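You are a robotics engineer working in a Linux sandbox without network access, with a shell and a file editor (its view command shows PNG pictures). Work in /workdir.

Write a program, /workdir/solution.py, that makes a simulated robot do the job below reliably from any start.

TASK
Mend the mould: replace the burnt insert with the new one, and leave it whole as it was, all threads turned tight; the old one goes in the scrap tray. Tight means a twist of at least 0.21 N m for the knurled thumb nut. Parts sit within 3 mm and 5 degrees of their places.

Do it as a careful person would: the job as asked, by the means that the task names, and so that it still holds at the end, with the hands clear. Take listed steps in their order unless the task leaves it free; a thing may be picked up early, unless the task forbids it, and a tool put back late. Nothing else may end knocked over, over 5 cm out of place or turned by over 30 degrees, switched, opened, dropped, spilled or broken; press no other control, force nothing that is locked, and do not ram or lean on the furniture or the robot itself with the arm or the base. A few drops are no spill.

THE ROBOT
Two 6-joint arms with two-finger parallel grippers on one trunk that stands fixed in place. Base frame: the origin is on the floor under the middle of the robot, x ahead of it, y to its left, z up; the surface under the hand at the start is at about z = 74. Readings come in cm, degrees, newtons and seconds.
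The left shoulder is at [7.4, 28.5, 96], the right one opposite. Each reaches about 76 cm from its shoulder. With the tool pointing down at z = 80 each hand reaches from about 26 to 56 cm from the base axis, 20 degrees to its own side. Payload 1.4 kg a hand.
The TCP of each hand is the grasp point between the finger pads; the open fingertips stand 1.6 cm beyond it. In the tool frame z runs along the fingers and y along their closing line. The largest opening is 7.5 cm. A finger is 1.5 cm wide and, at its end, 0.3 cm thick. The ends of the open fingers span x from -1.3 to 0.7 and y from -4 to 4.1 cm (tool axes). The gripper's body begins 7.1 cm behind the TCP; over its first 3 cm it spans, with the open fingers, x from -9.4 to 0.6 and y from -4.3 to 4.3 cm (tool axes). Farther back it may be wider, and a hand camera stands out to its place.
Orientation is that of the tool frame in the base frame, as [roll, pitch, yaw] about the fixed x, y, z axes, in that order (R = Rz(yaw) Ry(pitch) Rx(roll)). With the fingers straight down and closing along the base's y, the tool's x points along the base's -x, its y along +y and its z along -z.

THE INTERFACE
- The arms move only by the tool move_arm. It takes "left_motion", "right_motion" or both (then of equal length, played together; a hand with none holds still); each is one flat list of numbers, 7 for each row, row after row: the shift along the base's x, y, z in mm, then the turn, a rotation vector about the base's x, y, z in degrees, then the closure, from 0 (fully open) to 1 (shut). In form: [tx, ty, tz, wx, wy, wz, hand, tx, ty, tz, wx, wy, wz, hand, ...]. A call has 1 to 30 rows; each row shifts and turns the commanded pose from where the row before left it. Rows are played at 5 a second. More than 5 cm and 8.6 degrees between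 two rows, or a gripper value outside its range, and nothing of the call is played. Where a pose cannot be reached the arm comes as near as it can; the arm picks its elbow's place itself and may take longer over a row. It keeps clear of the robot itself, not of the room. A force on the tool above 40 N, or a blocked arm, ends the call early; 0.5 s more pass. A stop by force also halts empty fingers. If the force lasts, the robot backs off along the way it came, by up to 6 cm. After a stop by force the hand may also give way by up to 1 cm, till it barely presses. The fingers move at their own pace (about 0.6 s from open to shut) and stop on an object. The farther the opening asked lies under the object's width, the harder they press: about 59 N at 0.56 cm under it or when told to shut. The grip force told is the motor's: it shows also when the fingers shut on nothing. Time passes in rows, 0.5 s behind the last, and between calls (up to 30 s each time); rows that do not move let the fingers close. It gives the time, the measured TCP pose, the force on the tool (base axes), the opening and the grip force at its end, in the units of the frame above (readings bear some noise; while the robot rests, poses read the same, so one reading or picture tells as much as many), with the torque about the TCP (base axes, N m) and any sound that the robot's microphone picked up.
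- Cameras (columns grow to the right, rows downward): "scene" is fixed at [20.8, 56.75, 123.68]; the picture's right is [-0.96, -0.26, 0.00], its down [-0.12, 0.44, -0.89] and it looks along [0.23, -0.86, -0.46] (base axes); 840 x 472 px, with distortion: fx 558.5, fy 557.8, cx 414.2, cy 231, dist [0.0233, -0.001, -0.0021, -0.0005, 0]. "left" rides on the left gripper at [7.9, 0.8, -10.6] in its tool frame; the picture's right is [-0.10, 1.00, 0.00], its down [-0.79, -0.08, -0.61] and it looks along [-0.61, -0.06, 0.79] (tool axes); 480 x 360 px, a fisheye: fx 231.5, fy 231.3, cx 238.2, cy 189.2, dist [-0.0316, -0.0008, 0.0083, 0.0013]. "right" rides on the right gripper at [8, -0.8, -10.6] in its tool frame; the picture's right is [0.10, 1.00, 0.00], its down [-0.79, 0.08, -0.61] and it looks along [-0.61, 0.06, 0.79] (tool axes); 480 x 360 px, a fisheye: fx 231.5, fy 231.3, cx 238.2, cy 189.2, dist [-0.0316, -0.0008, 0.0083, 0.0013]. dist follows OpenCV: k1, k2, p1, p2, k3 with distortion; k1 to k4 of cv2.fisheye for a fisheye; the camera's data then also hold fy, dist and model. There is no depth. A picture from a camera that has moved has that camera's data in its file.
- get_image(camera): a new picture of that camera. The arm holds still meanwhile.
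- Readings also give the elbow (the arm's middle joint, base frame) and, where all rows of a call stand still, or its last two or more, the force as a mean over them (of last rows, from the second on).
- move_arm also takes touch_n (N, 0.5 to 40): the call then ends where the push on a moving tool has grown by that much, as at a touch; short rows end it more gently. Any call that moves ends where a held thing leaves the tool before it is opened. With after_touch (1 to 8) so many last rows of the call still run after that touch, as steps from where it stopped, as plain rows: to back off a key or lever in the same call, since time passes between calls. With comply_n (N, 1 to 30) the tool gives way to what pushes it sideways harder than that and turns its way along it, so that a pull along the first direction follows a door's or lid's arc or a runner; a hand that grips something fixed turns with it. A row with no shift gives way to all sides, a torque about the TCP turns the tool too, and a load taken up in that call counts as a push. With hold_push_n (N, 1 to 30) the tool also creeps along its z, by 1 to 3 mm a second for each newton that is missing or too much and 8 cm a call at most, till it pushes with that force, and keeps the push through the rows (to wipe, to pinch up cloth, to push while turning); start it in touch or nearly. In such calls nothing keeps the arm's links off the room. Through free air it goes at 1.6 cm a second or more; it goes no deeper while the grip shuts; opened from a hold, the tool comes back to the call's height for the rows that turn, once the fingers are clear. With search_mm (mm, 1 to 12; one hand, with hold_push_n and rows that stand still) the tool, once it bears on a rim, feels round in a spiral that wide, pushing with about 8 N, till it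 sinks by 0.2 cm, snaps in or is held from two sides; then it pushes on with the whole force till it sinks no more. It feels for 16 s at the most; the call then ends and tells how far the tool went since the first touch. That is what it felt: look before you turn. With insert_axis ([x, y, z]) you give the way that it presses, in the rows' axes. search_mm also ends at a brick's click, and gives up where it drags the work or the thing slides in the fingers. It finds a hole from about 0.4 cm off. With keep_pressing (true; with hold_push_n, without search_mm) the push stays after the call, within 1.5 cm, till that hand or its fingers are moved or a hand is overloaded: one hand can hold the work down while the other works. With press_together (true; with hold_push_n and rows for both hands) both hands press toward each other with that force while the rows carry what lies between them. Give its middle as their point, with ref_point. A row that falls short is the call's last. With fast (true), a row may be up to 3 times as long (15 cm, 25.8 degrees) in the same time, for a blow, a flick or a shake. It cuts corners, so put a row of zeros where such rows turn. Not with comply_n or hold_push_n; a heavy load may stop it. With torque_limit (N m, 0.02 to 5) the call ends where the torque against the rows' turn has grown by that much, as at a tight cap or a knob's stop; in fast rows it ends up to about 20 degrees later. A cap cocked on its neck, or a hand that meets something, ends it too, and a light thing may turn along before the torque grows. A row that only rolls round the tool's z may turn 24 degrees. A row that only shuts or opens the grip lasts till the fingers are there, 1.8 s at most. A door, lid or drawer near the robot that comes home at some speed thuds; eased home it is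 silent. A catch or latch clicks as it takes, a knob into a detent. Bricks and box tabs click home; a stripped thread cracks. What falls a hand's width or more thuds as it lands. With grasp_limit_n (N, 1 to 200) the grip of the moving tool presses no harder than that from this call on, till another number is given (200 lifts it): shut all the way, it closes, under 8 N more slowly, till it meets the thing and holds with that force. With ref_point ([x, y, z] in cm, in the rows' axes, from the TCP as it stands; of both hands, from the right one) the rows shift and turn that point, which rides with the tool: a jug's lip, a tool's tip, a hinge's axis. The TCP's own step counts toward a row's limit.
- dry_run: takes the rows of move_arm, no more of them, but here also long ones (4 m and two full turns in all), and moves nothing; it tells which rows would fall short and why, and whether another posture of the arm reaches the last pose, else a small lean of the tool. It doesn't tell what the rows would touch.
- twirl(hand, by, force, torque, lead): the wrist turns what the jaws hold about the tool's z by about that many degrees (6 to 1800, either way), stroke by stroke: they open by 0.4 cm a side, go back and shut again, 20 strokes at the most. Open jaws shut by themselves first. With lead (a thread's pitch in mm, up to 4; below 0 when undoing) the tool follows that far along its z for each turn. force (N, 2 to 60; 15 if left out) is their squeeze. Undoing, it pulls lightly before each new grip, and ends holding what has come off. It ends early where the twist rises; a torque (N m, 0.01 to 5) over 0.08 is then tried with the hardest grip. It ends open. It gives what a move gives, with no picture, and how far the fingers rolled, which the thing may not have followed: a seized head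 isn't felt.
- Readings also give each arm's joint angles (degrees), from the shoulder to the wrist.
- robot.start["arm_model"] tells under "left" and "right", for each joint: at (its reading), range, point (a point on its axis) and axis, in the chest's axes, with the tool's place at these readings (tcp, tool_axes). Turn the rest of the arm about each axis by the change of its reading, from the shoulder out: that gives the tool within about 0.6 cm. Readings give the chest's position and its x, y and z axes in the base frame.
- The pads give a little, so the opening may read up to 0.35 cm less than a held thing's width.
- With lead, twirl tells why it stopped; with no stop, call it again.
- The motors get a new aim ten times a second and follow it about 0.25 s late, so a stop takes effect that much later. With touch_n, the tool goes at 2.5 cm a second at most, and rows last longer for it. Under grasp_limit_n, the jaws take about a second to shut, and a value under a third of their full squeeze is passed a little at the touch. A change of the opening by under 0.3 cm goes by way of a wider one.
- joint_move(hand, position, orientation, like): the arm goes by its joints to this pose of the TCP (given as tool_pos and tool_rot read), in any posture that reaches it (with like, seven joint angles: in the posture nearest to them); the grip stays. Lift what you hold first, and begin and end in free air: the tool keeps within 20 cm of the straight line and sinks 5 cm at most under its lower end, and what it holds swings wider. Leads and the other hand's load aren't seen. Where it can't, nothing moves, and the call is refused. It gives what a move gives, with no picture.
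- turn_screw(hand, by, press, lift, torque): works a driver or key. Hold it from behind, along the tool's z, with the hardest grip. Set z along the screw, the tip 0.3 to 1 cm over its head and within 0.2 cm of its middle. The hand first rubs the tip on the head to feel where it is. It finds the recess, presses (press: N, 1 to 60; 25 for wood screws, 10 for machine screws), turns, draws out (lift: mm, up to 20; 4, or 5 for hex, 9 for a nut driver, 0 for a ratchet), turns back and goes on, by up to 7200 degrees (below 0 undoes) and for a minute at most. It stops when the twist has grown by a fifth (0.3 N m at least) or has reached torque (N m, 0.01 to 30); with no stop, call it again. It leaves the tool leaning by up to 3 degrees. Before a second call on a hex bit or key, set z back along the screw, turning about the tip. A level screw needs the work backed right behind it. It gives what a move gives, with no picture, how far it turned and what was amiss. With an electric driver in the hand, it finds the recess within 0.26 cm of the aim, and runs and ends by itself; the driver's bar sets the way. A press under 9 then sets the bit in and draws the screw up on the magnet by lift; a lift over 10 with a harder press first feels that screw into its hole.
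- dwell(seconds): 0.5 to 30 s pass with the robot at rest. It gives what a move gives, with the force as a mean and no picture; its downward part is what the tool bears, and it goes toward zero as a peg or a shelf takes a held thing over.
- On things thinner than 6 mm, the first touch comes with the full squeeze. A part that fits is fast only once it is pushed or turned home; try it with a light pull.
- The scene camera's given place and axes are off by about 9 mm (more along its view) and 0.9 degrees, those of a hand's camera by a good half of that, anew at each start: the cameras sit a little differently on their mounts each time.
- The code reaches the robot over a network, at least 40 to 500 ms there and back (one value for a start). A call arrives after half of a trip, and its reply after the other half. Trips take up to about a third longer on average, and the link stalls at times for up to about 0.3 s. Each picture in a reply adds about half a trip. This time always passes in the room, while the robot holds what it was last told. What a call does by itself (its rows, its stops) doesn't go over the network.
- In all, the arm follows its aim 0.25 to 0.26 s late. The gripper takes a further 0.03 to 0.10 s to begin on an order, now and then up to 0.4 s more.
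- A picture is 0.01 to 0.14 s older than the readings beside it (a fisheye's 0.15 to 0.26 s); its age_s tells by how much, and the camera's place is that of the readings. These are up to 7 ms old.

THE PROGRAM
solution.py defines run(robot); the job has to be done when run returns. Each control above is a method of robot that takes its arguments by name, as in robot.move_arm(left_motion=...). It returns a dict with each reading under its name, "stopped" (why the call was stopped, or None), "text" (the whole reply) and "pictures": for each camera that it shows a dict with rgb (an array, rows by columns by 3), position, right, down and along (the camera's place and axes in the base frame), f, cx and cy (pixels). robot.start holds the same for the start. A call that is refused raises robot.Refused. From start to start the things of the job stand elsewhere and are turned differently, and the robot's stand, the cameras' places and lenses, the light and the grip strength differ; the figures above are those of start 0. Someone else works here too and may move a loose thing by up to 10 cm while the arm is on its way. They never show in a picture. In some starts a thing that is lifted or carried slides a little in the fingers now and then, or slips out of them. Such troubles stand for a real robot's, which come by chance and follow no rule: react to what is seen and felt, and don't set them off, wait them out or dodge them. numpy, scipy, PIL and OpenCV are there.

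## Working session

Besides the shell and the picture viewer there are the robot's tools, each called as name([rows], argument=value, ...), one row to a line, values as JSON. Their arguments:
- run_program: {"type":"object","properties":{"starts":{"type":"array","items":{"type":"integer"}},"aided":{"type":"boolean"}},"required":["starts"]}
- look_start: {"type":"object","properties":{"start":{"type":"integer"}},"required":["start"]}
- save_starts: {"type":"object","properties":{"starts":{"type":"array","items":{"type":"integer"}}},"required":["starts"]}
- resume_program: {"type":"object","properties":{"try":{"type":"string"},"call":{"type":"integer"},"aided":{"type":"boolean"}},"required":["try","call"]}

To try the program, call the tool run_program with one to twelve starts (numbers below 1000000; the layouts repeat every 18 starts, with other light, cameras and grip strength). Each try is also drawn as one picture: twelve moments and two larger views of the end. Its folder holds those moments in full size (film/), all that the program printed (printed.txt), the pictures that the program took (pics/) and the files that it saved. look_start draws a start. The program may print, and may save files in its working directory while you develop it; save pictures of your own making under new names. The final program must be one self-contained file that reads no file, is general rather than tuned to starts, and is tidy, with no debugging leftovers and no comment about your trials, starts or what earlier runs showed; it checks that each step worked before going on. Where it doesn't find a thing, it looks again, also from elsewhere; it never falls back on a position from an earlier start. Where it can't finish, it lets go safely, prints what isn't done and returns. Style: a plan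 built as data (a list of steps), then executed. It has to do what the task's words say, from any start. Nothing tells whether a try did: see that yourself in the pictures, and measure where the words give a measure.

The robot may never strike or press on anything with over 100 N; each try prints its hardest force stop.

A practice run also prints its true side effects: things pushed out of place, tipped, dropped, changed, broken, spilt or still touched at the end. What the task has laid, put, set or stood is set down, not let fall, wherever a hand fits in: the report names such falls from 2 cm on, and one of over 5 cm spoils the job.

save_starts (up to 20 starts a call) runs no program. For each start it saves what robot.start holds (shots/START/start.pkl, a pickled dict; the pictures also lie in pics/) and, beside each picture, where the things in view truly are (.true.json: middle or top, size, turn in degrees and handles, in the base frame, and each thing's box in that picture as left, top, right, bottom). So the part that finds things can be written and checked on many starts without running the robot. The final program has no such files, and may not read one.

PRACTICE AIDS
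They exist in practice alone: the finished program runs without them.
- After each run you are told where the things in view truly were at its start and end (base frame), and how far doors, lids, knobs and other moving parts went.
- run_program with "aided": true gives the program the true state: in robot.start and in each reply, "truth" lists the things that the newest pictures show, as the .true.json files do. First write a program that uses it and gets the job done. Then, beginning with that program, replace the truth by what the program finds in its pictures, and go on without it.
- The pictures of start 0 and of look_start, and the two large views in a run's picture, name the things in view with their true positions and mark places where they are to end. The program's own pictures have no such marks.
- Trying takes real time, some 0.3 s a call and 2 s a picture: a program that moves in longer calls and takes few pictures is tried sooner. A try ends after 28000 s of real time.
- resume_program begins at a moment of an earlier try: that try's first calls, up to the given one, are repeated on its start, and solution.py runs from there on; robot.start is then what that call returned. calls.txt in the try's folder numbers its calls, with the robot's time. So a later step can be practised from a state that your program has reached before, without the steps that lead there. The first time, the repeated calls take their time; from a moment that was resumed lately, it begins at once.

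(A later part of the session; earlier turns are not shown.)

```bash
cd /workdir/dev; cat src/60_moves.py
```

```text
# ---------------------------------------------------------------- handling

Leg = namedtuple("Leg", "cost arm source grip goal")
NO_LEG = Leg(np.inf, None, None, None, None)
HOVER, PLAY, SQUEEZE, PRESS = 3.2, 1.5, 0.8, 0.75


def aloft(tool, height):
    """The shift that draws a tool up between whatever lies beside its open fingers."""
    up = np.array([0, 0, 1]) - tool[2, 1] * tool[:3, 1]
    return shift(*np.multiply.outer(up / norm(up), height))


class Worker:
    """Looks at the bench, and moves things on it with either arm."""

    def __init__(self, robot):
        self.link = Link(robot)
        self.arms = [Arm(self.link, side) for side in ("right", "left")]
        self.scene = Scene()

    # ---- moving the arms

    def travel(self, arm, goal):
        """Go to a pose on a way that keeps the hand and its load above everything."""
        start = arm.tool
        yaws = [arm.chain.bearing(frame) + arm.chain.roll(frame) for frame in (start, goal)]
        first, last = (spin(-yaw)[:3, :3] @ frame[:3, :3] for yaw, frame in zip(yaws, (start, goal)))
        tilting, way = rotvec(last @ first.T), goal[:3, 3] - start[:3, 3]
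        count = int(max(norm(way), (abs(yaws[1] - yaws[0]) + norm(tilting)) / 2.5, 1))
        steps = np.arange(count + 1)
        share = steps[:, None] / count
        path = shift(*(start[:3, 3] + share * way).T) @ spin(yaws[0] + share[:, 0] * (yaws[1] - yaws[0]))
        path = path @ pose(axes=rot(share * tilting) @ first)
        if self.scene.bare.any():
            room = self.scene.heights([arm.load], 1.5, 1.5 if arm.load else 3.5).headroom(apply(path, arm.outline))
            needed = np.minimum(path[:, 2, 3] - room + 1.6, TABLE_Z + 22)
            ramps = needed - 0.8 * np.maximum(np.abs(steps[:, None] - steps) - 2, 0)
            path[:, 2, 3] = np.maximum(path[:, 2, 3], ramps.max(1))
        arm.move(arm.aims([*path[:-1:2 if arm.load else 3], path[-1], goal]), 2.6 if arm.load else 4.0)

    def rest(self, arm):
        if norm(gap(arm.tool, arm.resting)[:3]) > 4:
            self.travel(arm, arm.resting)

    def make_way(self, arm):
        for other in self.arms:
            if other is not arm:
                self.rest(other)

    # ---- looking

    def look(self, arm, touching=False):
        """Take a picture and learn from it: the arm's true pose, the table, loose things, and how
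        its load is held unless that is touching something."""
        scene, view = self.scene, arm.view()
        if arm.load:
            view.hold_seen = not touching and scene.measure_hold(view, arm)
            arm.load.pose = arm.tool @ arm.hold
        fit = scene.sight_mould(view) if scene.mould.found else scene.find_mould(view)
        view.sure = fit is not None
        if fit:
            if not scene.mould.found:
                levelling = pose(axes=(spin(heading(fit.pose)) @ inverse(fit.pose))[:3, :3])
                x, y, _ = arm.tool[:3, 3] + apply(levelling, fit.pose[:3, 3] - arm.tool[:3, 3])
                scene.set_mould(shift(x, y, TABLE_Z) @ spin(heading(fit.pose)))
            tool = scene.mould.pose @ inverse(fit.pose) @ arm.tool
            lever = np.eye(6)
            lever[:3, 3:] = np.cross(np.eye(3), tool[:3, 3] - scene.mould.pose[:3, 3]).T * RAD
            arm.misreading.learn(arm.joints, gap(arm.reading, tool), 4 * lever @ fit.spread @ lever.T)
            view.eye = arm.tool @ arm.mount
            if arm.load:
                arm.load.pose = arm.tool @ arm.hold
            if scene.burnt.home is None:
                scene.spot_burnt(view)
        if arm.misreading.seen:
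            scene.keep_track(view, arm.load)
            scene.map_table(view, arm.load)
        return view

    def look_from(self, arm, goal):
        self.make_way(arm)
        if arm.opening < FULL_OPENING:
            arm.move([FULL_OPENING])
        self.travel(arm, goal)
        return self.look(arm)

    def outlooks(self):
        """Poses from which the hands see the whole bench."""
        spots = ((44, 12, 20, 8), (34, 8, 15, -5), (28, 30, 0, -12), (42, 44, 0, 0), (52, 28, 0, 15))
        return [(arm, shift(x, y * arm.outward, TABLE_Z + 22) @ hand_down(-yaw * arm.outward, tilt))
                for arm in self.arms for x, y, yaw, tilt in spots]

    def viewpoint(self, thing, back, height, aside):
        """A hand and its pose for looking at a thing from nearby, or None."""
        place, options = shift(*thing.pose[:2, 3], TABLE_Z + height), []
        for arm, tilt in itertools.product(self.arms, (12, 25)):
            goal = place @ spin(arm.chain.bearing(place) + aside) @ shift(-back) @ hand_down(0, tilt)
            room = self.scene.heights([], 1.0).headroom(apply(goal, hand_points(FULL_OPENING)))
            goal = shift(z=max(2.0 - room, 0)) @ goal
            cost = arm.strain(goal[None])[0] + 0.4 * (tilt + norm(gap(arm.tool, goal)[:3]))
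            if cost < np.inf and room > -8:
                options.append((cost, arm, goal))
        return min(options, key=lambda option: option[0])[1:] if options else None

    def inspect(self, thing):
        """Look at where a thing is believed to be from some sides, till it is seen well enough."""
        if thing.grade < PLAIN:
            thing.doubt()
        for count, spot in enumerate(((4, 13, 0), (1, 15, 50), (1, 15, -50), (10, 17, 0))):
            if thing.pose is None or thing.grade >= PLAIN - 0.03 * count:
                return
            viewpoint = self.viewpoint(thing, *spot)
            if viewpoint:
                view = self.look_from(*viewpoint)
                if thing.grade < PLAIN:
                    self.scene.locate(view, thing, least=max(thing.grade, FAIR))

    def find(self, thing):
        """Make sure where a thing is: look round its last place, then all over the bench."""
        self.inspect(thing)
        for arm, goal in self.outlooks():
            if thing.grade < FAIR + 0.08 * thing.upset:
                frame, fitted, grade = thing.pose, thing.fitted, thing.grade
                view = self.look_from(arm, goal)
                if thing.grade > grade or self.scene.locate(view, thing, least=max(grade, FAIR)):
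                    self.inspect(thing)
                if thing.grade <= grade:
                    thing.note(frame, fitted, grade)
        if not thing.found:
            raise Trouble(f"the {thing.name} is nowhere to be seen")
        thing.grade = max(thing.grade, PLAIN)

    # ---- choosing hands, grips and places

    def effort(self, arm, thing, frames, grips):
        """How awkward each grip is with the thing at each frame; infinite where it cannot be done."""
        tools = combined(frames, grips)
        effort, free = np.full(len(tools), np.inf), np.flatnonzero(lean(tools) > 125)
        points, heights = hand_points(thing.shape.width(grips[0]) + PLAY), self.scene.heights([thing], 0.25)
        free = free[heights.headroom(apply(tools[free], points)) > 0.1]
        if len(free):
            strain = np.maximum(arm.strain(tools[free]), 0.6 * arm.strain(shift(z=HOVER + 1) @ tools[free]))
            tilt, roll = np.degrees(np.arcsin(tools[free, 2, :2])).T
            effort[free] = strain + 0.15 * np.abs(tilt + 8) + 0.2 * np.abs(roll)
        return effort.reshape(-1, len(grips))

    def parking(self, thing, near, turns, count=40):
        """Bare places on the table for a thing in some turns, with the cost of each: roomy and near
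        is best, and nuts keep out of the bar's way."""
        places = shift(*grid(np.arange(26, 60, 2), np.arange(-50, 41, 2)).T)
        frames = combined(places, thing.shape.grounded(turns))
        room = self.scene.heights([thing], 0).elbowroom(apply(frames, thing.shape.points))
        cost = 0.25 * norm(frames[:, :2, 3] - near[:2, 3]) + 2.5 * np.maximum(4.5 - room, 0)
        if thing.shape is NUT:
            cost += 8 * (np.abs(apply(inverse(self.scene.mould.pose), frames[:, :3, 3])[:, 1]) < 20)
        order = [i for i in np.argsort(cost) if room[i] > 1.2][:count * len(turns)]
        return frames[order], cost[order]

    def best_leg(self, thing, arms, grips, goals, costs):
        """The easiest way for one of the arms to take a thing to one of the goals with one grip."""
        best, sources = NO_LEG, thing.pose @ thing.shape.alike
        for arm in arms if len(goals) else ():
            taking = self.effort(arm, thing, sources, grips) + 0.02 * np.abs(heading(thing.shape.alike))[:, None]
            usable = np.flatnonzero(np.isfinite(taking).any(0))
            if len(usable):
                total = taking.min(0)[usable] + self.effort(arm, thing, goals, grips[usable]) + np.c_[costs]
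                goal, grip = np.unravel_index(total.argmin(), total.shape)
                if total[goal, grip] < best.cost:
                    source = sources[taking[:, usable[grip]].argmin()]
                    best = Leg(total[goal, grip], arm, source, grips[usable[grip]], goals[goal])
        return best

    def route(self, thing, goals, costs, arms, grips):
        """The next leg that takes a thing to one of the goals, and whether it gets there: it may
        end on the table instead, where another hand or grip can go on."""
        direct, relay = self.best_leg(thing, arms, grips, goals, costs), NO_LEG
        if direct.cost > 22:
            stops, effort = self.parking(thing, (thing.pose + goals[0]) / 2, spin(np.arange(0, 360, 30)), 60)
            onward = [self.effort(arm, thing, stops, grips) + self.effort(arm, thing, goals, grips).min(0)
                      for arm in arms]
            relay = self.best_leg(thing, self.arms, thing.shape.grips, stops, effort + np.min(onward, (0, 2)) + 10)
        if min(direct.cost, relay.cost) == np.inf:
            thing.doubt()
            raise Trouble(f"no hand can move the {thing.name} from where it is")
        return (direct, True) if direct.cost <= relay.cost else (relay, False)

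    def righting(self, thing):
        """The leg that takes a thing to the table, as near to upright as one grip can get it."""
        shape, yaws = thing.shape, spin(heading(thing.pose) + np.arange(0, 360, 20))
        choices = [[shape.grips]] * bool(lean(thing.pose) < 4) + [shape.odd_grips]
        for stage, stacks in itertools.product(shape.stages, choices):
            frames, costs = self.parking(thing, thing.pose, combined(yaws, stage), 25 // len(stage))
            costs += 0.03 * norm(gap(thing.pose, frames)[:, 3:])
            leg = min((self.best_leg(thing, self.arms, grips, frames, costs) for grips in stacks), key=lambda leg: leg.cost)
            if leg.cost < np.inf:
                return leg
        thing.doubt()
        raise Trouble(f"no hand can take the {thing.name} from where it lies")

    # ---- taking

    def approach(self, arm, thing, grip):
        """Bring the open fingers round a thing, looking at it from just above first."""
        self.make_way(arm)
        arm.move([thing.shape.width(grip) + PLAY])
        planned, up = thing.pose, aloft(thing.pose @ grip, np.linspace(HOVER, 0, 9))
        self.travel(arm, up[0] @ planned @ grip)
        for attempt in range(5):
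            if attempt:
                arm.settle(up[0] @ thing.pose @ grip)
            view = self.look(arm)
            if not thing.fitted:
                self.check_place(view, thing, planned)
            miss = gap(arm.tool, up[0] @ thing.pose @ grip)
            allowed = 1 if thing.fitted or self.scene.stands(thing) else 3
            if attempt and norm(miss[:2]) < 0.18 * allowed and norm(miss[3:]) < allowed:
                break
        down = arm.aims(up @ thing.pose @ grip)
        arm.move([*down, *arm.circling(down[-1], 0.25, 8)], 0.6)
        if norm(gap(arm.tool, thing.pose @ grip)[:3]) > 0.6:
            thing.lose()
            raise Trouble(f"the fingers met something on the way down to the {thing.name}")

    def check_place(self, view, thing, planned):
        """See that a loose thing is still about at the planned pose, and note its exact one."""
        if not self.scene.locate(view, thing):
            thing.doubt()
            raise Trouble(f"the {thing.name} is not where it was")
        alike = thing.pose @ (spin(np.arange(360)) if thing.shape is NUT else thing.shape.alike)
        changes = gap(planned, alike)
        nearest = norm(changes[:, 3:]).argmin()
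        thing.pose = alike[nearest]
        if norm(changes[nearest, :3]) > 2.5 or norm(changes[nearest, 3:]) > 15:
            thing.upset = lean(thing.pose) > 4
            raise Trouble(f"the {thing.name} lies otherwise than it was seen before")

    def clasp(self, arm, thing, grip, squeeze=SQUEEZE):
        width = thing.shape.width(grip)
        arm.move([width - squeeze])
        if abs(arm.width + 0.05 - width) > 0.33:
            thing.lose()
            raise Trouble(f"the fingers did not close on the {thing.name}")

    def lift(self, arm, thing, grip, height):
        """Draw the clasped thing straight up. False, and back down, if it stays where it is."""
        start, level = arm.aim, arm.reading[2, 3]
        arm.carry(thing, grip)
        up = arm.aims(shift(z=np.linspace(0, height, 7)) @ thing.pose @ grip)
        arm.move([*arm.circling(up, 0.15, 6), *arm.circling(up[-1], 0.2, 4)], 0.8)
        if arm.reading[2, 3] - level < 0.4 * height:
            arm.move([start], 0.8)
            arm.carry(None)
            return False
        thing.note(arm.tool @ arm.hold)
        self.look(arm)
        return True

    def take(self, thing, leg):
        arm, on_mould = leg.arm, self.scene.near_mould(apply(thing.pose, thing.shape.middle), 0)
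        thing.pose = leg.source
        try:
            self.approach(arm, thing, leg.grip)
            self.clasp(arm, thing, leg.grip)
            if not self.lift(arm, thing, leg.grip, 3.6 if on_mould else 2.8):
                thing.lose()
                raise Trouble(f"the {thing.name} does not come up")
        except Trouble:
            arm.shunned.append(leg.source @ leg.grip)
            raise
        if on_mould:
            self.skirt(arm, arm.tool)

    def skirt(self, arm, tool):
        """Carry an insert to the mould's side, level with a pose of the hand over its pocket, so that
        it does not pass over the other inserts."""
        goal = shift(*-7.5 * self.scene.home(arm.load)[:3, 0]) @ tool
        if arm.load.colour in DULL and arm.strain(goal[None])[0] < 20:
            self.travel(arm, goal)

    def stand_up(self, thing):
        """See to it that a thing stands upright on the table."""
        for _ in range(4):
            self.find(thing)
            if self.scene.stands(thing) and self.scene.ground(thing) == TABLE_Z:
                return
            leg = self.righting(thing)
            self.take(thing, leg)
            self.set_down(leg.arm, leg.goal)
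        raise Trouble(f"the {thing.name} does not stay upright")

    def fetch(self, thing, goals, costs, arms, grips):
        """Get a thing into a hand that can take it to one of the goals. Gives that leg."""
        for _ in range(4):
            self.find(thing)
            if not thing.fitted:
                self.stand_up(thing)
            leg, direct = self.route(thing, goals, costs, arms, grips)
            self.take(thing, leg)
            if direct:
                return leg
            self.set_down(leg.arm, leg.goal)
        raise Trouble(f"the {thing.name} cannot be brought within reach")

    # ---- putting

    def lower(self, arm, goal, level):
        """Lower the load till it bears, which it should do level cm above its pose goal.
        Tells how high it stays."""
        height = arm.height_over(goal)
        for _ in range(8):
            level = min(level, height) - 0.55
            aims = arm.aims(shift(z=np.linspace(height, level, 7)) @ goal @ inverse(arm.hold), 0.15)
            arm.move(arm.circling(aims, 0.2, 6), 0.8)
            height = arm.height_over(goal)
            if height > level + 0.28:
                return height
            level = max(height - 0.6, 0)
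        raise Trouble(f"nothing bears the {arm.load.name}")

    def wiggle(self, arm, goal, radius):
        """Press the load on where it bears, circling, and follow it down if it sinks."""
        height = arm.height_over(goal)
        aim = arm.aims(shift(z=height) @ goal @ inverse(arm.hold), PRESS)
        arm.move(arm.circling(aim, radius, int(30 * radius), 6), 0.8)
        if 0.2 < arm.height_over(goal) < height - 0.25:
            self.lower(arm, goal, arm.height_over(goal) - 0.3)

    def open_up(self, arm, opening):
        """Stop pressing, open the fingers and draw them out."""
        arm.carry(None)
        arm.move([arm.reading, opening, arm.shifted(arm.reading, aloft(arm.tool, HOVER))], 1.0)

    def let_go(self, arm):
        """Release the load, which has then to be seen anew."""
        arm.load.note(arm.tool @ arm.hold, grade=0.0)
        arm.load.upset = lean(arm.load.pose) > 4
        self.open_up(arm, arm.load_width + PLAY)

    def set_down(self, arm, goal):
        """Put the load down on the table or in the tray, by touch."""
        thing, on_table = arm.load, apply(goal, arm.load.shape.points)[:, 2].min() < TABLE_Z + 0.1
        try:
            self.travel(arm, shift(z=3.5) @ goal @ inverse(arm.hold))
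            view = self.look(arm)
            if on_table and not self.scene.vacant(view, thing, goal):
                raise Trouble(f"the place for the {thing.name} is taken")
            arm.move(arm.aims(shift(z=np.array([3, 2, 1])) @ goal @ inverse(arm.hold), 0.15), 0.8)
            if self.lower(arm, goal, 0) > 1.0:
                raise Trouble(f"something is in the way under the {thing.name}")
        except Trouble:
            if arm.load:
                self.scene.shun(thing, goal)
            raise
        self.let_go(arm)
        view = self.look(arm)
        if thing.grade < PLAIN:
            self.scene.locate(view, thing)

    def hover(self, arm, goal):
        """Hold the load at a pose, checked with the camera."""
        for _ in range(4):
            arm.settle(goal @ inverse(arm.hold))
            view = self.look(arm)
            miss = gap(arm.load.pose, goal)
            if norm(miss[:2]) < 0.13 and abs(miss[2]) < 0.25 and norm(miss[3:]) < 0.8:
                break
        if not (view.sure and view.hold_seen):
            raise Trouble(f"the {arm.load.name} cannot be seen well enough in the fingers")

    def work_in(self, arm, goal, depth):
        """Wiggle the load for as long as it gets on, each time correcting where it strays.
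        True once it is less than depth above goal."""
        lowest, stalls, correction = arm.height_over(goal), 0, np.zeros(2)
        while stalls < 3:
            self.wiggle(arm, shift(*correction) @ goal, (0.45, 0.7, 0.55)[stalls])
            self.look(arm, touching=True)
            height = arm.height_over(goal)
            if height < depth:
                return True
            correction = np.clip(correction + 0.7 * gap(arm.load.pose, goal)[:2], -0.45, 0.45)
            lowest, stalls = (height, 0) if height < lowest - 0.2 else (lowest, stalls + 1)
        return False

    def seat(self, arm, goal, entry):
        """Work the load into its place; entry is how much higher it stays if it misses that.
        Each miss corrects the aim, and later tries feel round about."""
        thing, correction, depth = arm.load, np.zeros(2), 0.1 + 0.16 * entry
        above = shift(z=entry + 1.8) @ goal @ inverse(arm.hold)
        self.skirt(arm, above)
        self.travel(arm, above)
        self.look(arm)
        for aside in [(0, 0)] * 2 + list(circle((0, 0, 0), 0.18, 4)[:, :2]):
            if thing.shape is NUT and arm.slid:
                raise Trouble(f"the {thing.name} has slid in the fingers")
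            target = shift(*aside) @ goal
            self.hover(arm, shift(z=entry + 0.55) @ target)
            self.lower(arm, shift(*correction) @ target, entry)
            self.look(arm, touching=True)
            miss = gap(thing.pose, target)
            if -miss[2] < depth and norm(miss[:2]) < 0.25 + 0.1 * entry or self.work_in(arm, target, depth):
                if norm(gap(thing.pose, goal)[:2]) < 0.25 + 0.3 * entry:
                    return
            correction = np.clip(correction + 0.6 * miss[:2], -0.4, 0.4)
            arm.move(arm.aims(shift(z=entry + 0.9) @ target @ inverse(arm.hold)), 0.6)
        raise Trouble(f"the {thing.name} does not go into its place")

    def park(self, arm):
        """Stand the load on a bare place nearby."""
        thing, now = arm.load, arm.tool @ arm.hold
        for stage, count in itertools.product([*thing.shape.stages, pose(axes=now[:3, :3])[None]], (30, 300)):
            frames, costs = self.parking(thing, now, combined(spin(np.arange(0, 360, 15)), stage), count // len(stage))
            costs += self.effort(arm, thing, frames, inverse(arm.hold)[None])[:, 0] + 0.02 * norm(gap(now, frames)[:, 3:])
            if np.isfinite(costs).any():
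                return self.set_down(arm, frames[costs.argmin()])
        raise Trouble(f"there is no room for the {thing.name}")

    # ---- after a trouble

    def recover(self):
        """Get both hands free and clear, and set down what they hold."""
        for arm in self.arms:
            if arm.load and arm.load.fitted:
                arm.play(arm.aims(arm.load.pose @ inverse(arm.hold)), 0.6)
                self.let_go(arm)
            room = self.scene.heights([arm.load], 1.0).headroom(apply(arm.tool, arm.outline))
            if room < 1.5 and arm.load:
                arm.move([arm.shifted(arm.aim, shift(z=HOVER))], 0.8)
            elif room < 1.5:
                self.open_up(arm, arm.width + 1.0 if arm.opening < arm.width - 0.2 else arm.opening)
            arm.regain()
            if arm.load:
                self.park(arm)

    def abandon(self):
        """As a last resort, lower each load right where it is till it bears, and let go."""
        for arm in self.arms:
            if arm.load:
                height = apply(arm.tool @ arm.hold, arm.load.shape.points)[:, 2].min() - TABLE_Z
                arm.play([arm.shifted(arm.aim, shift(z=-height - 0.5))], 0.5, touch_n=10)
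                self.let_go(arm)
```

```bash
cd /workdir/dev; cat src/40_arm.py; cat x_nut.py
```

```text
# ---------------------------------------------------------------- the arms


class Trouble(Exception):
    """A step did not work out."""


class Link:
    """The robot and its latest readings."""

    def __init__(self, robot):
        self.robot, self.reply = robot, robot.start

    def call(self, control, **arguments):
        try:
            reply = getattr(self.robot, control)(**arguments)
        except self.robot.Refused as refusal:
            raise Trouble(f"{control} was refused: {refusal}") from refusal
        if "left_tool_pos" in reply:
            self.reply = reply
        return reply

    def view(self, camera):
        return View(self.call("get_image", camera=camera)["pictures"][camera])


class Chain:
    """An arm's kinematics as its motors tell them, and the stiffness of its joints in N m a radian."""

    STIFFNESS = np.array([80, 80, 90, 12, 12, 12])

    def __init__(self, start, side):
        model = start["arm_model"][side]
        chest = pose(start["chest position"], np.array(start["chest axes"]).T)
        self.used = [i for i, axis in enumerate(model["axis"]) if norm(axis) > 0.5]
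        self.zero = np.array(model["at"])[self.used]
        self.low, self.high = (np.array(model["range"])[self.used] + (2.5, -2.5)).T
        self.low[2] = max(self.low[2], 20)  # a straighter elbow swings wide at the least change
        self.points = apply(chest, np.array(model["point"])[self.used])
        self.axes = np.array([chest[:3, :3] @ model["axis"][i] / norm(model["axis"][i]) for i in self.used])
        self.tool = chest @ pose(model["tcp"], Rotation.from_matrix(np.array(model["tool_axes"]).T).as_matrix())

    def forward(self, joints):
        """The tool's pose, and its change per degree of each joint."""
        turns = rot(self.axes * (joints - self.zero)[..., None])
        links = pose(self.points - (turns @ self.points[..., None])[..., 0], turns)
        frames = np.stack(list(itertools.accumulate(np.moveaxis(links, -3, 0), np.matmul)), -3)
        axes = (frames[..., :3, :3] @ self.axes[..., None])[..., 0]
        points = (frames[..., :3, :3] @ self.points[..., None])[..., 0] + frames[..., :3, 3]
        tool = frames[..., -1, :, :] @ self.tool
        return tool, flipped(np.concatenate([np.cross(axes, tool[..., None, :3, 3] - points) * RAD, axes], -1))

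    def yielding(self, joints, point):
        """For an upward newton at a point in tool axes: the degrees that each joint gives way,
        and the cm that this point rises."""
        tools, slopes = self.forward(joints)
        lever = np.cross(tools[:, :3, :3] @ point, (0, 0, RAD))
        rise = slopes[:, 2] + (lever[..., None] * slopes[:, 3:]).sum(1)
        give = rise / (100 * RAD ** 2 * self.STIFFNESS)
        return give, (give * rise).sum(1, keepdims=True)

    def bearing(self, frame):
        """The direction from the shoulder to a frame's origin."""
        return np.degrees(np.arctan2(frame[..., 1, 3] - self.points[0, 1], frame[..., 0, 3] - self.points[0, 0]))

    def roll(self, frame):
        return wrap(heading(frame) - self.bearing(frame))

    def solve(self, goals, seeds=None):
        """Joint angles for a stack of tool poses, or as near as the joints allow, and which poses
        they reach."""
        if seeds is None:
            seeds = np.tile([0.0, 45, 70, 55, 90, 0], (len(goals), 1))
            seeds[:, [0, 5]] = np.c_[self.bearing(goals), self.roll(goals)] * np.sign(self.axes[[0, 5], 2])
        joints, weight = np.clip(seeds, self.low, self.high), np.array([1, 1, 1, 0.3, 0.3, 0.3])
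        unsolved = np.arange(len(goals))
        for _ in range(14):
            tools, slopes = self.forward(joints[unsolved])
            miss = gap(tools, goals[unsolved]) * weight
            off = norm(miss) > 0.01
            unsolved, miss, slopes = unsolved[off], miss[off], slopes[off] * weight[:, None]
            if not off.any():
                break
            pull, now = (flipped(slopes) @ miss[..., None])[..., 0], joints[unsolved]
            movable = ~((now <= self.low) & (pull < 0) | (now >= self.high) & (pull > 0))
            slopes = slopes * movable[:, None]
            step = np.linalg.solve(flipped(slopes) @ slopes + 1e-4 * np.eye(6), (pull * movable)[..., None])[..., 0]
            step *= np.minimum(1, 25 / (np.abs(step).max(1, keepdims=True) + 1e-9))
            joints[unsolved] = np.clip(now + step, self.low, self.high)
        return joints, ~np.isin(np.arange(len(goals)), unsolved)


class Misreading:
    """How far the tool truly lies from its reading: a Gaussian process over the arm's postures,
    learnt from sightings of the mould."""

    SMOOTH = np.diag([0.15] * 3 + [0.25] * 3) ** 2
    PLAY = np.diag([0.08, 0.14, 0.06, 0.15, 0.15, 0.2]) ** 2

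    def __init__(self, chain):
        self.chain, self.seen = chain, []
        self.tilting = np.linalg.inv(chain.forward(np.array([0, 35, 80, 60, 90, 0]))[1])[:, 3:]
        self.postures = self.weights = self.trend = None

    def features(self, joints):
        """The errors that offset joints, a tilted wrist, a bent hand or a misjudged mould would give."""
        tools, slopes = self.chain.forward(joints)
        in_tool = np.zeros_like(slopes)
        in_tool[:, :3, :3], in_tool[:, 3:, 3:] = 0.1 * tools[:, :3, :3], 0.3 * tools[:, :3, :3]
        fixed = np.broadcast_to(np.diag([0.8] * 3 + [1.5] * 3), slopes.shape)
        swivel = np.c_[np.cross((0, 0, RAD), tools[:, :3, 3] - (45, 0, 0)), np.tile((0, 0, 1), (len(tools), 1))]
        return np.concatenate([slopes * 0.7, slopes @ self.tilting * 2.0, in_tool, fixed, 3 * swivel[..., None]], -1)

    def likeness(self, joints, scale):
        return np.exp(-(norm(joints[:, None] - self.postures) / scale) ** 2)

    def learn(self, joints, error, spread):
        self.seen = [entry for entry in self.seen if norm(entry[0] - joints) > 5][-50:] + [(joints, error, spread)]
        self.postures = np.array([entry[0] for entry in self.seen])
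        features = self.features(self.postures).reshape(6 * len(self.seen), -1)
        matrix = features @ features.T + np.kron(self.likeness(self.postures, 40), self.SMOOTH)
        for i, entry in enumerate(self.seen):
            matrix[6 * i:6 * i + 6, 6 * i:6 * i + 6] += entry[2] + self.PLAY
        weights = np.linalg.solve(matrix, np.concatenate([entry[1] for entry in self.seen]))
        self.weights, self.trend = weights.reshape(-1, 6), features.T @ weights

    def at(self, joints):
        if not self.seen:
            return np.zeros_like(joints)
        play = self.likeness(joints, 25)[:, -1:] * (self.PLAY @ self.weights[-1])
        return self.features(joints) @ self.trend + self.likeness(joints, 40) @ self.weights @ self.SMOOTH + play


class Arm:
    """One arm, moved in true poses.

    aim is its commanded pose, which is only roughly known while adrift, and lead is how far that
    must lie beyond what the model of its soft joints says. load is the thing in its hand;
    first_grasp is its pose in tool axes as it was gripped, grasp as it has slid since, and hold as
    it was last seen.
    """

    def __init__(self, link, side):
        self.link, self.side = link, side
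        self.outward = 1 if side == "left" else -1
        self.resting = shift(27, 36 * self.outward, TABLE_Z + 24) @ hand_down()
        self.chain = Chain(link.robot.start, side)
        self.misreading = Misreading(self.chain)
        view = View(link.robot.start["pictures"][side])
        self.mount = inverse(self.reading) @ view.eye
        self.table_tone = view.tone_at(grid(np.arange(20, 34), span(36, 1), [TABLE_Z]))
        self.aim, self.adrift, self.opening = self.reading, False, min(self.width, FULL_OPENING)
        self.shunned = []
        self.carry(None)

    def carry(self, thing, grip=PINCH):
        """Note what the fingers hold now. They have drawn it to their middle and squared it."""
        if thing:
            miss = gap(np.eye(4), inverse(thing.pose @ grip) @ self.tool)
            grip = grip @ nudged(np.eye(4), miss * (1, 0, 1, 0, 1, 0))
        self.load, self.lead = thing, np.zeros(6)
        self.hold = self.grasp = self.first_grasp = inverse(grip)

    @property
    def slid(self):
        middle = shift(*self.load.shape.middle)
        change = gap(self.first_grasp @ middle, self.grasp @ middle)
        return norm(change[:3]) > 0.2 or norm(change[3:]) > 3.5

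    @property
    def outline(self):
        """Points in tool axes that cover the hand and its load."""
        points = hand_points(max(self.opening, self.width))
        return np.vstack([points, apply(self.hold, self.load.shape.points)]) if self.load else points

    @property
    def load_width(self):
        return self.load.shape.width(inverse(self.grasp))

    def height_over(self, goal):
        return gap(goal, self.tool @ self.hold)[2]

    def read(self, name):
        return np.array(self.link.reply[f"{self.side}_{name}"], float)

    @property
    def reading(self):
        return pose(self.read("tool_pos"), Rotation.from_euler("xyz", self.read("tool_rot"), degrees=True).as_matrix())

    @property
    def joints(self):
        return self.read("joint angles")[self.chain.used]

    @property
    def width(self):
        return float(self.read("width"))

    @property
    def twist(self):
        """The torque that the hand meets as it turns something clockwise, seen from above."""
        return self.read("wrist_torque")[2]

    @property
    def tool(self):
        return nudged(self.reading, self.misreading.at(self.joints[None])[0])

    def strain(self, goals):
        """How near true poses take the arm to its joints' limits or to being stretched; infinite
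        for those that it cannot reach. Poses at which something went wrong count as awkward too."""
        joints = self.chain.solve(goals)[0]
        joints, reached = self.chain.solve(nudged(goals, -self.misreading.at(joints)), joints)
        slack, bend = np.minimum(joints - self.chain.low, self.chain.high - joints).min(1), joints[:, 2]
        strain = np.maximum(7 - slack, 0) + np.maximum(55 - bend, 0) ** 2 / 25
        for shunned in self.shunned:
            strain += 6 * np.exp(-norm(gap(goals, shunned) / (2, 2, 2, 10, 10, 10)) ** 2)
        return np.where(reached & (slack > 0.5) & (bend > 24) & ~self.crowded(goals), strain, np.inf)

    def crowded(self, goals):
        """Which poses take the hand too near the robot's stand, its shoulder or the other arm at rest."""
        corners = apply(goals, HAND_CORNERS)
        at_stand = (corners[..., ::2] < STAND.points.max(0)[::2] + (1.2, TABLE_Z + 1.2)).all(-1).any(-1)
        at_shoulder = norm(apply(goals, self.mount[:3, 3]) - self.chain.points[1]) < 14.5
        return at_stand | at_shoulder | (norm(goals[:, :2, 3] - self.resting[:2, 3] * (1, -1)) < 21)

    def aims(self, goals, press=0.0):
        """The commands that bring the tool with its load to true poses, or as near as the joints
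        allow. With press it also pushes straight down, so that it would sink that far if it could."""
        goals = np.reshape(goals, (-1, 4, 4))
        joints = self.chain.solve(goals)[0]
        for _ in range(2):
            joints = self.chain.solve(nudged(goals, -self.misreading.at(joints)), joints)[0]
        miss = gap(nudged(self.chain.forward(joints)[0], self.misreading.at(joints)), goals)
        if norm(miss[:, :3]).max() > 8 or norm(miss[:, 3:]).max() > 25:
            raise Trouble(f"the way leads out of the {self.side} arm's reach")
        centre, weight = (self.load.shape.middle, self.load.shape.weight) if self.load else (np.zeros(3), 0)
        give, rise = self.chain.yielding(joints, apply(self.hold, centre))
        return self.feasible(nudged(self.chain.forward(joints + give * (weight - press / rise))[0], self.lead), joints)

    def feasible(self, aims, seeds):
        return self.chain.forward(self.chain.solve(aims, seeds)[0])[0]

    def circling(self, aims, radius, rows, per_turn=4):
        """Aims on a rocking spiral that winds in from radius to nothing. It shakes the joints loose
        from their friction, and works a load into its place."""
        angle, size = np.arange(rows + 1) * 2 * np.pi / per_turn, np.linspace(radius, 0, rows + 1)
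        rocking = min(5, 50 / self.load.shape.extent.max()) if self.load else 5
        x, y = size * np.cos(angle), size * np.sin(angle)
        return nudged(aims, np.c_[x, y, 0 * x, rocking * y, -rocking * x, rocking * size * np.cos(0.7 * angle)])

    def view(self):
        """A picture from the hand's camera, placed in the world, with the gripper masked out."""
        view, tool = self.link.view(self.side), self.tool
        view.eye, view.colours = tool @ self.mount, colour_masks(view.rgb, self.table_tone)
        view.rgb *= np.exp(5 - self.table_tone[2])  # the same exposure in every camera
        view.free &= ~view.cover([apply(tool, piece) for piece in gripper_pieces(self.side, self.width)], 1)
        return view

    def calibrate(self):
        """Find the camera's place on the hand from the outline of the fingers."""
        shots = []
        for width in (3.0, FULL_OPENING):
            self.play([width])
            view = self.link.view(self.side)
            view.eye = inverse(self.reading) @ view.eye
            shots.insert(0, (view, self.width))
        fit = find_camera_mount(self.side, shots)
        if fit.share > 0.7:
            self.mount = fit.pose
        return fit.share > 0.7

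    def play(self, aims, pace=3.0, twist=8.0, **options):
        """Command the aims one after the other, in rows of at most pace cm and twist degrees.
        A number among them is a new opening of the jaws. Tells why the arm stopped early, or None."""
        rows, passed = [], [self.aim]
        for aim in aims:
            if np.isscalar(aim):
                self.opening, aim = float(np.clip(aim, 0, FULL_OPENING)), passed[-1]
            way = gap(passed[-1], aim)
            for left in range(int(np.ceil(max(norm(way[:3]) / pace, norm(way[3:]) / twist, 1))), 0, -1):
                step = np.round(gap(passed[-1], aim) / left, 2)  # the robot keeps no more digits
                passed.append(nudged(passed[-1], step))
                rows.append(np.r_[step[:3] * 10, step[3:], 1 - self.opening / FULL_OPENING])
        for first in range(0, len(rows), 30):
            motion = {f"{self.side}_motion": np.concatenate(rows[first:first + 30]).tolist()}
            reply = self.link.call("move_arm", **motion, **options)
            if reply["stopped"] or "out of reach" in reply["text"]:
                self.link.call("dwell", seconds=1.0)
                self.aim, self.adrift = self.reading, True
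                return reply["stopped"] or "could not reach its goal"
            self.aim = passed[min(first + 30, len(rows))]
        return None

    def move(self, aims, pace=3.0, twist=8.0, **options):
        """Play aims where nothing should stop the arm or take its load."""
        stopped = self.play(aims, pace, twist, **options)
        if self.load and self.width < self.load_width - 0.5:
            lost = self.load
            lost.pose = self.tool @ self.hold
            lost.lose()
            self.carry(None)
            raise Trouble(f"the {lost.name} slipped out of the fingers")
        if stopped:
            raise Trouble(f"the {self.side} arm {stopped}")

    def shifted(self, aim, step):
        """The aim, moved in the world by a step as far as the arm can follow."""
        return self.feasible((step @ aim)[None], self.joints[None])[0]

    def regain(self):
        """Find the commanded pose again after a stop, in free air."""
        if self.adrift:
            self.play(self.circling(self.aim, 0.3, 10), 1.5)
            self.lead, self.adrift = np.zeros(6), False
            self.aim = self.aims(self.tool)[0]

    def settle(self, goal, within=0.1):
        """Come to a true pose in free air."""
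        for _ in range(3):
            self.move(self.circling(self.aims(goal), 0.3, 10), 1.5)
            miss = gap(self.tool, goal)
            self.lead = np.clip(self.lead + 0.5 * miss, -1, 1)
            if norm(miss[:2]) < within and abs(miss[2]) < 2 * within and norm(miss[3:]) < 5 * within:
                break
# ---- experiment: does a pressed nut follow sideways pulls?
def pulls(m,arm,tag,amp):
    aim=arm.aim; P=[]; F=[]
    for x,y in((amp,0),(-amp,0),(0,amp),(0,-amp)):
        arm.move([shift(x,y)@aim],0.5); P.append((arm.tool@arm.hold)[:3,3]); F.append(arm.read('contact_force'))
    arm.move([aim]); P=np.array(P); m.look(arm,touching=True)
    tr('PULL',tag,amp,'ptp',np.ptp(P,axis=0),'x',P[0,0]-P[1,0],'y',P[2,1]-P[3,1],'F',np.ptp(F,axis=0),dev_truth(arm.load))
def exp_nut(m,name):
    nut=m.scene.named(name); arm,grip,low,high=swing=m.swing_for(nut)
    m.study(nut,swing,low,high); loose=m.on_stud(nut,high,THREAD_LENGTH); m.fetch(nut,loose[None],[0],[arm],grip[None])
    goal=shift(*m.biases.get(m.key(nut,swing),np.zeros(3)))@loose; entry=STUD_TIP_Z-NUT_Z-THREAD_LENGTH
    m.travel(arm,shift(z=2)@goal@inverse(arm.hold))
    for off,amp in(((.35,.35),.7),((0,0),.7),((-.3,.35),1.),((0,0),1.),((.25,-.2),.7),((-.2,-.2),1.)):
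        g=shift(*off)@goal
        if off==(0,0): m.seat(arm,goal,entry); m.wiggle(arm,goal,.45)
        else: m.hover(arm,shift(z=entry+.55)@g); m.lower(arm,g,entry); m.wiggle(arm,g,.05)
        m.look(arm,touching=True); pulls(m,arm,off,amp)
        arm.move(arm.aims(shift(z=1.2)@arm.tool),0.6)
    m.park(arm)
PLAN[2:-1]=[Step('nut',exp_nut,('right nut',)),PLAN[2],Step('nut',exp_nut,('left nut',))]
```

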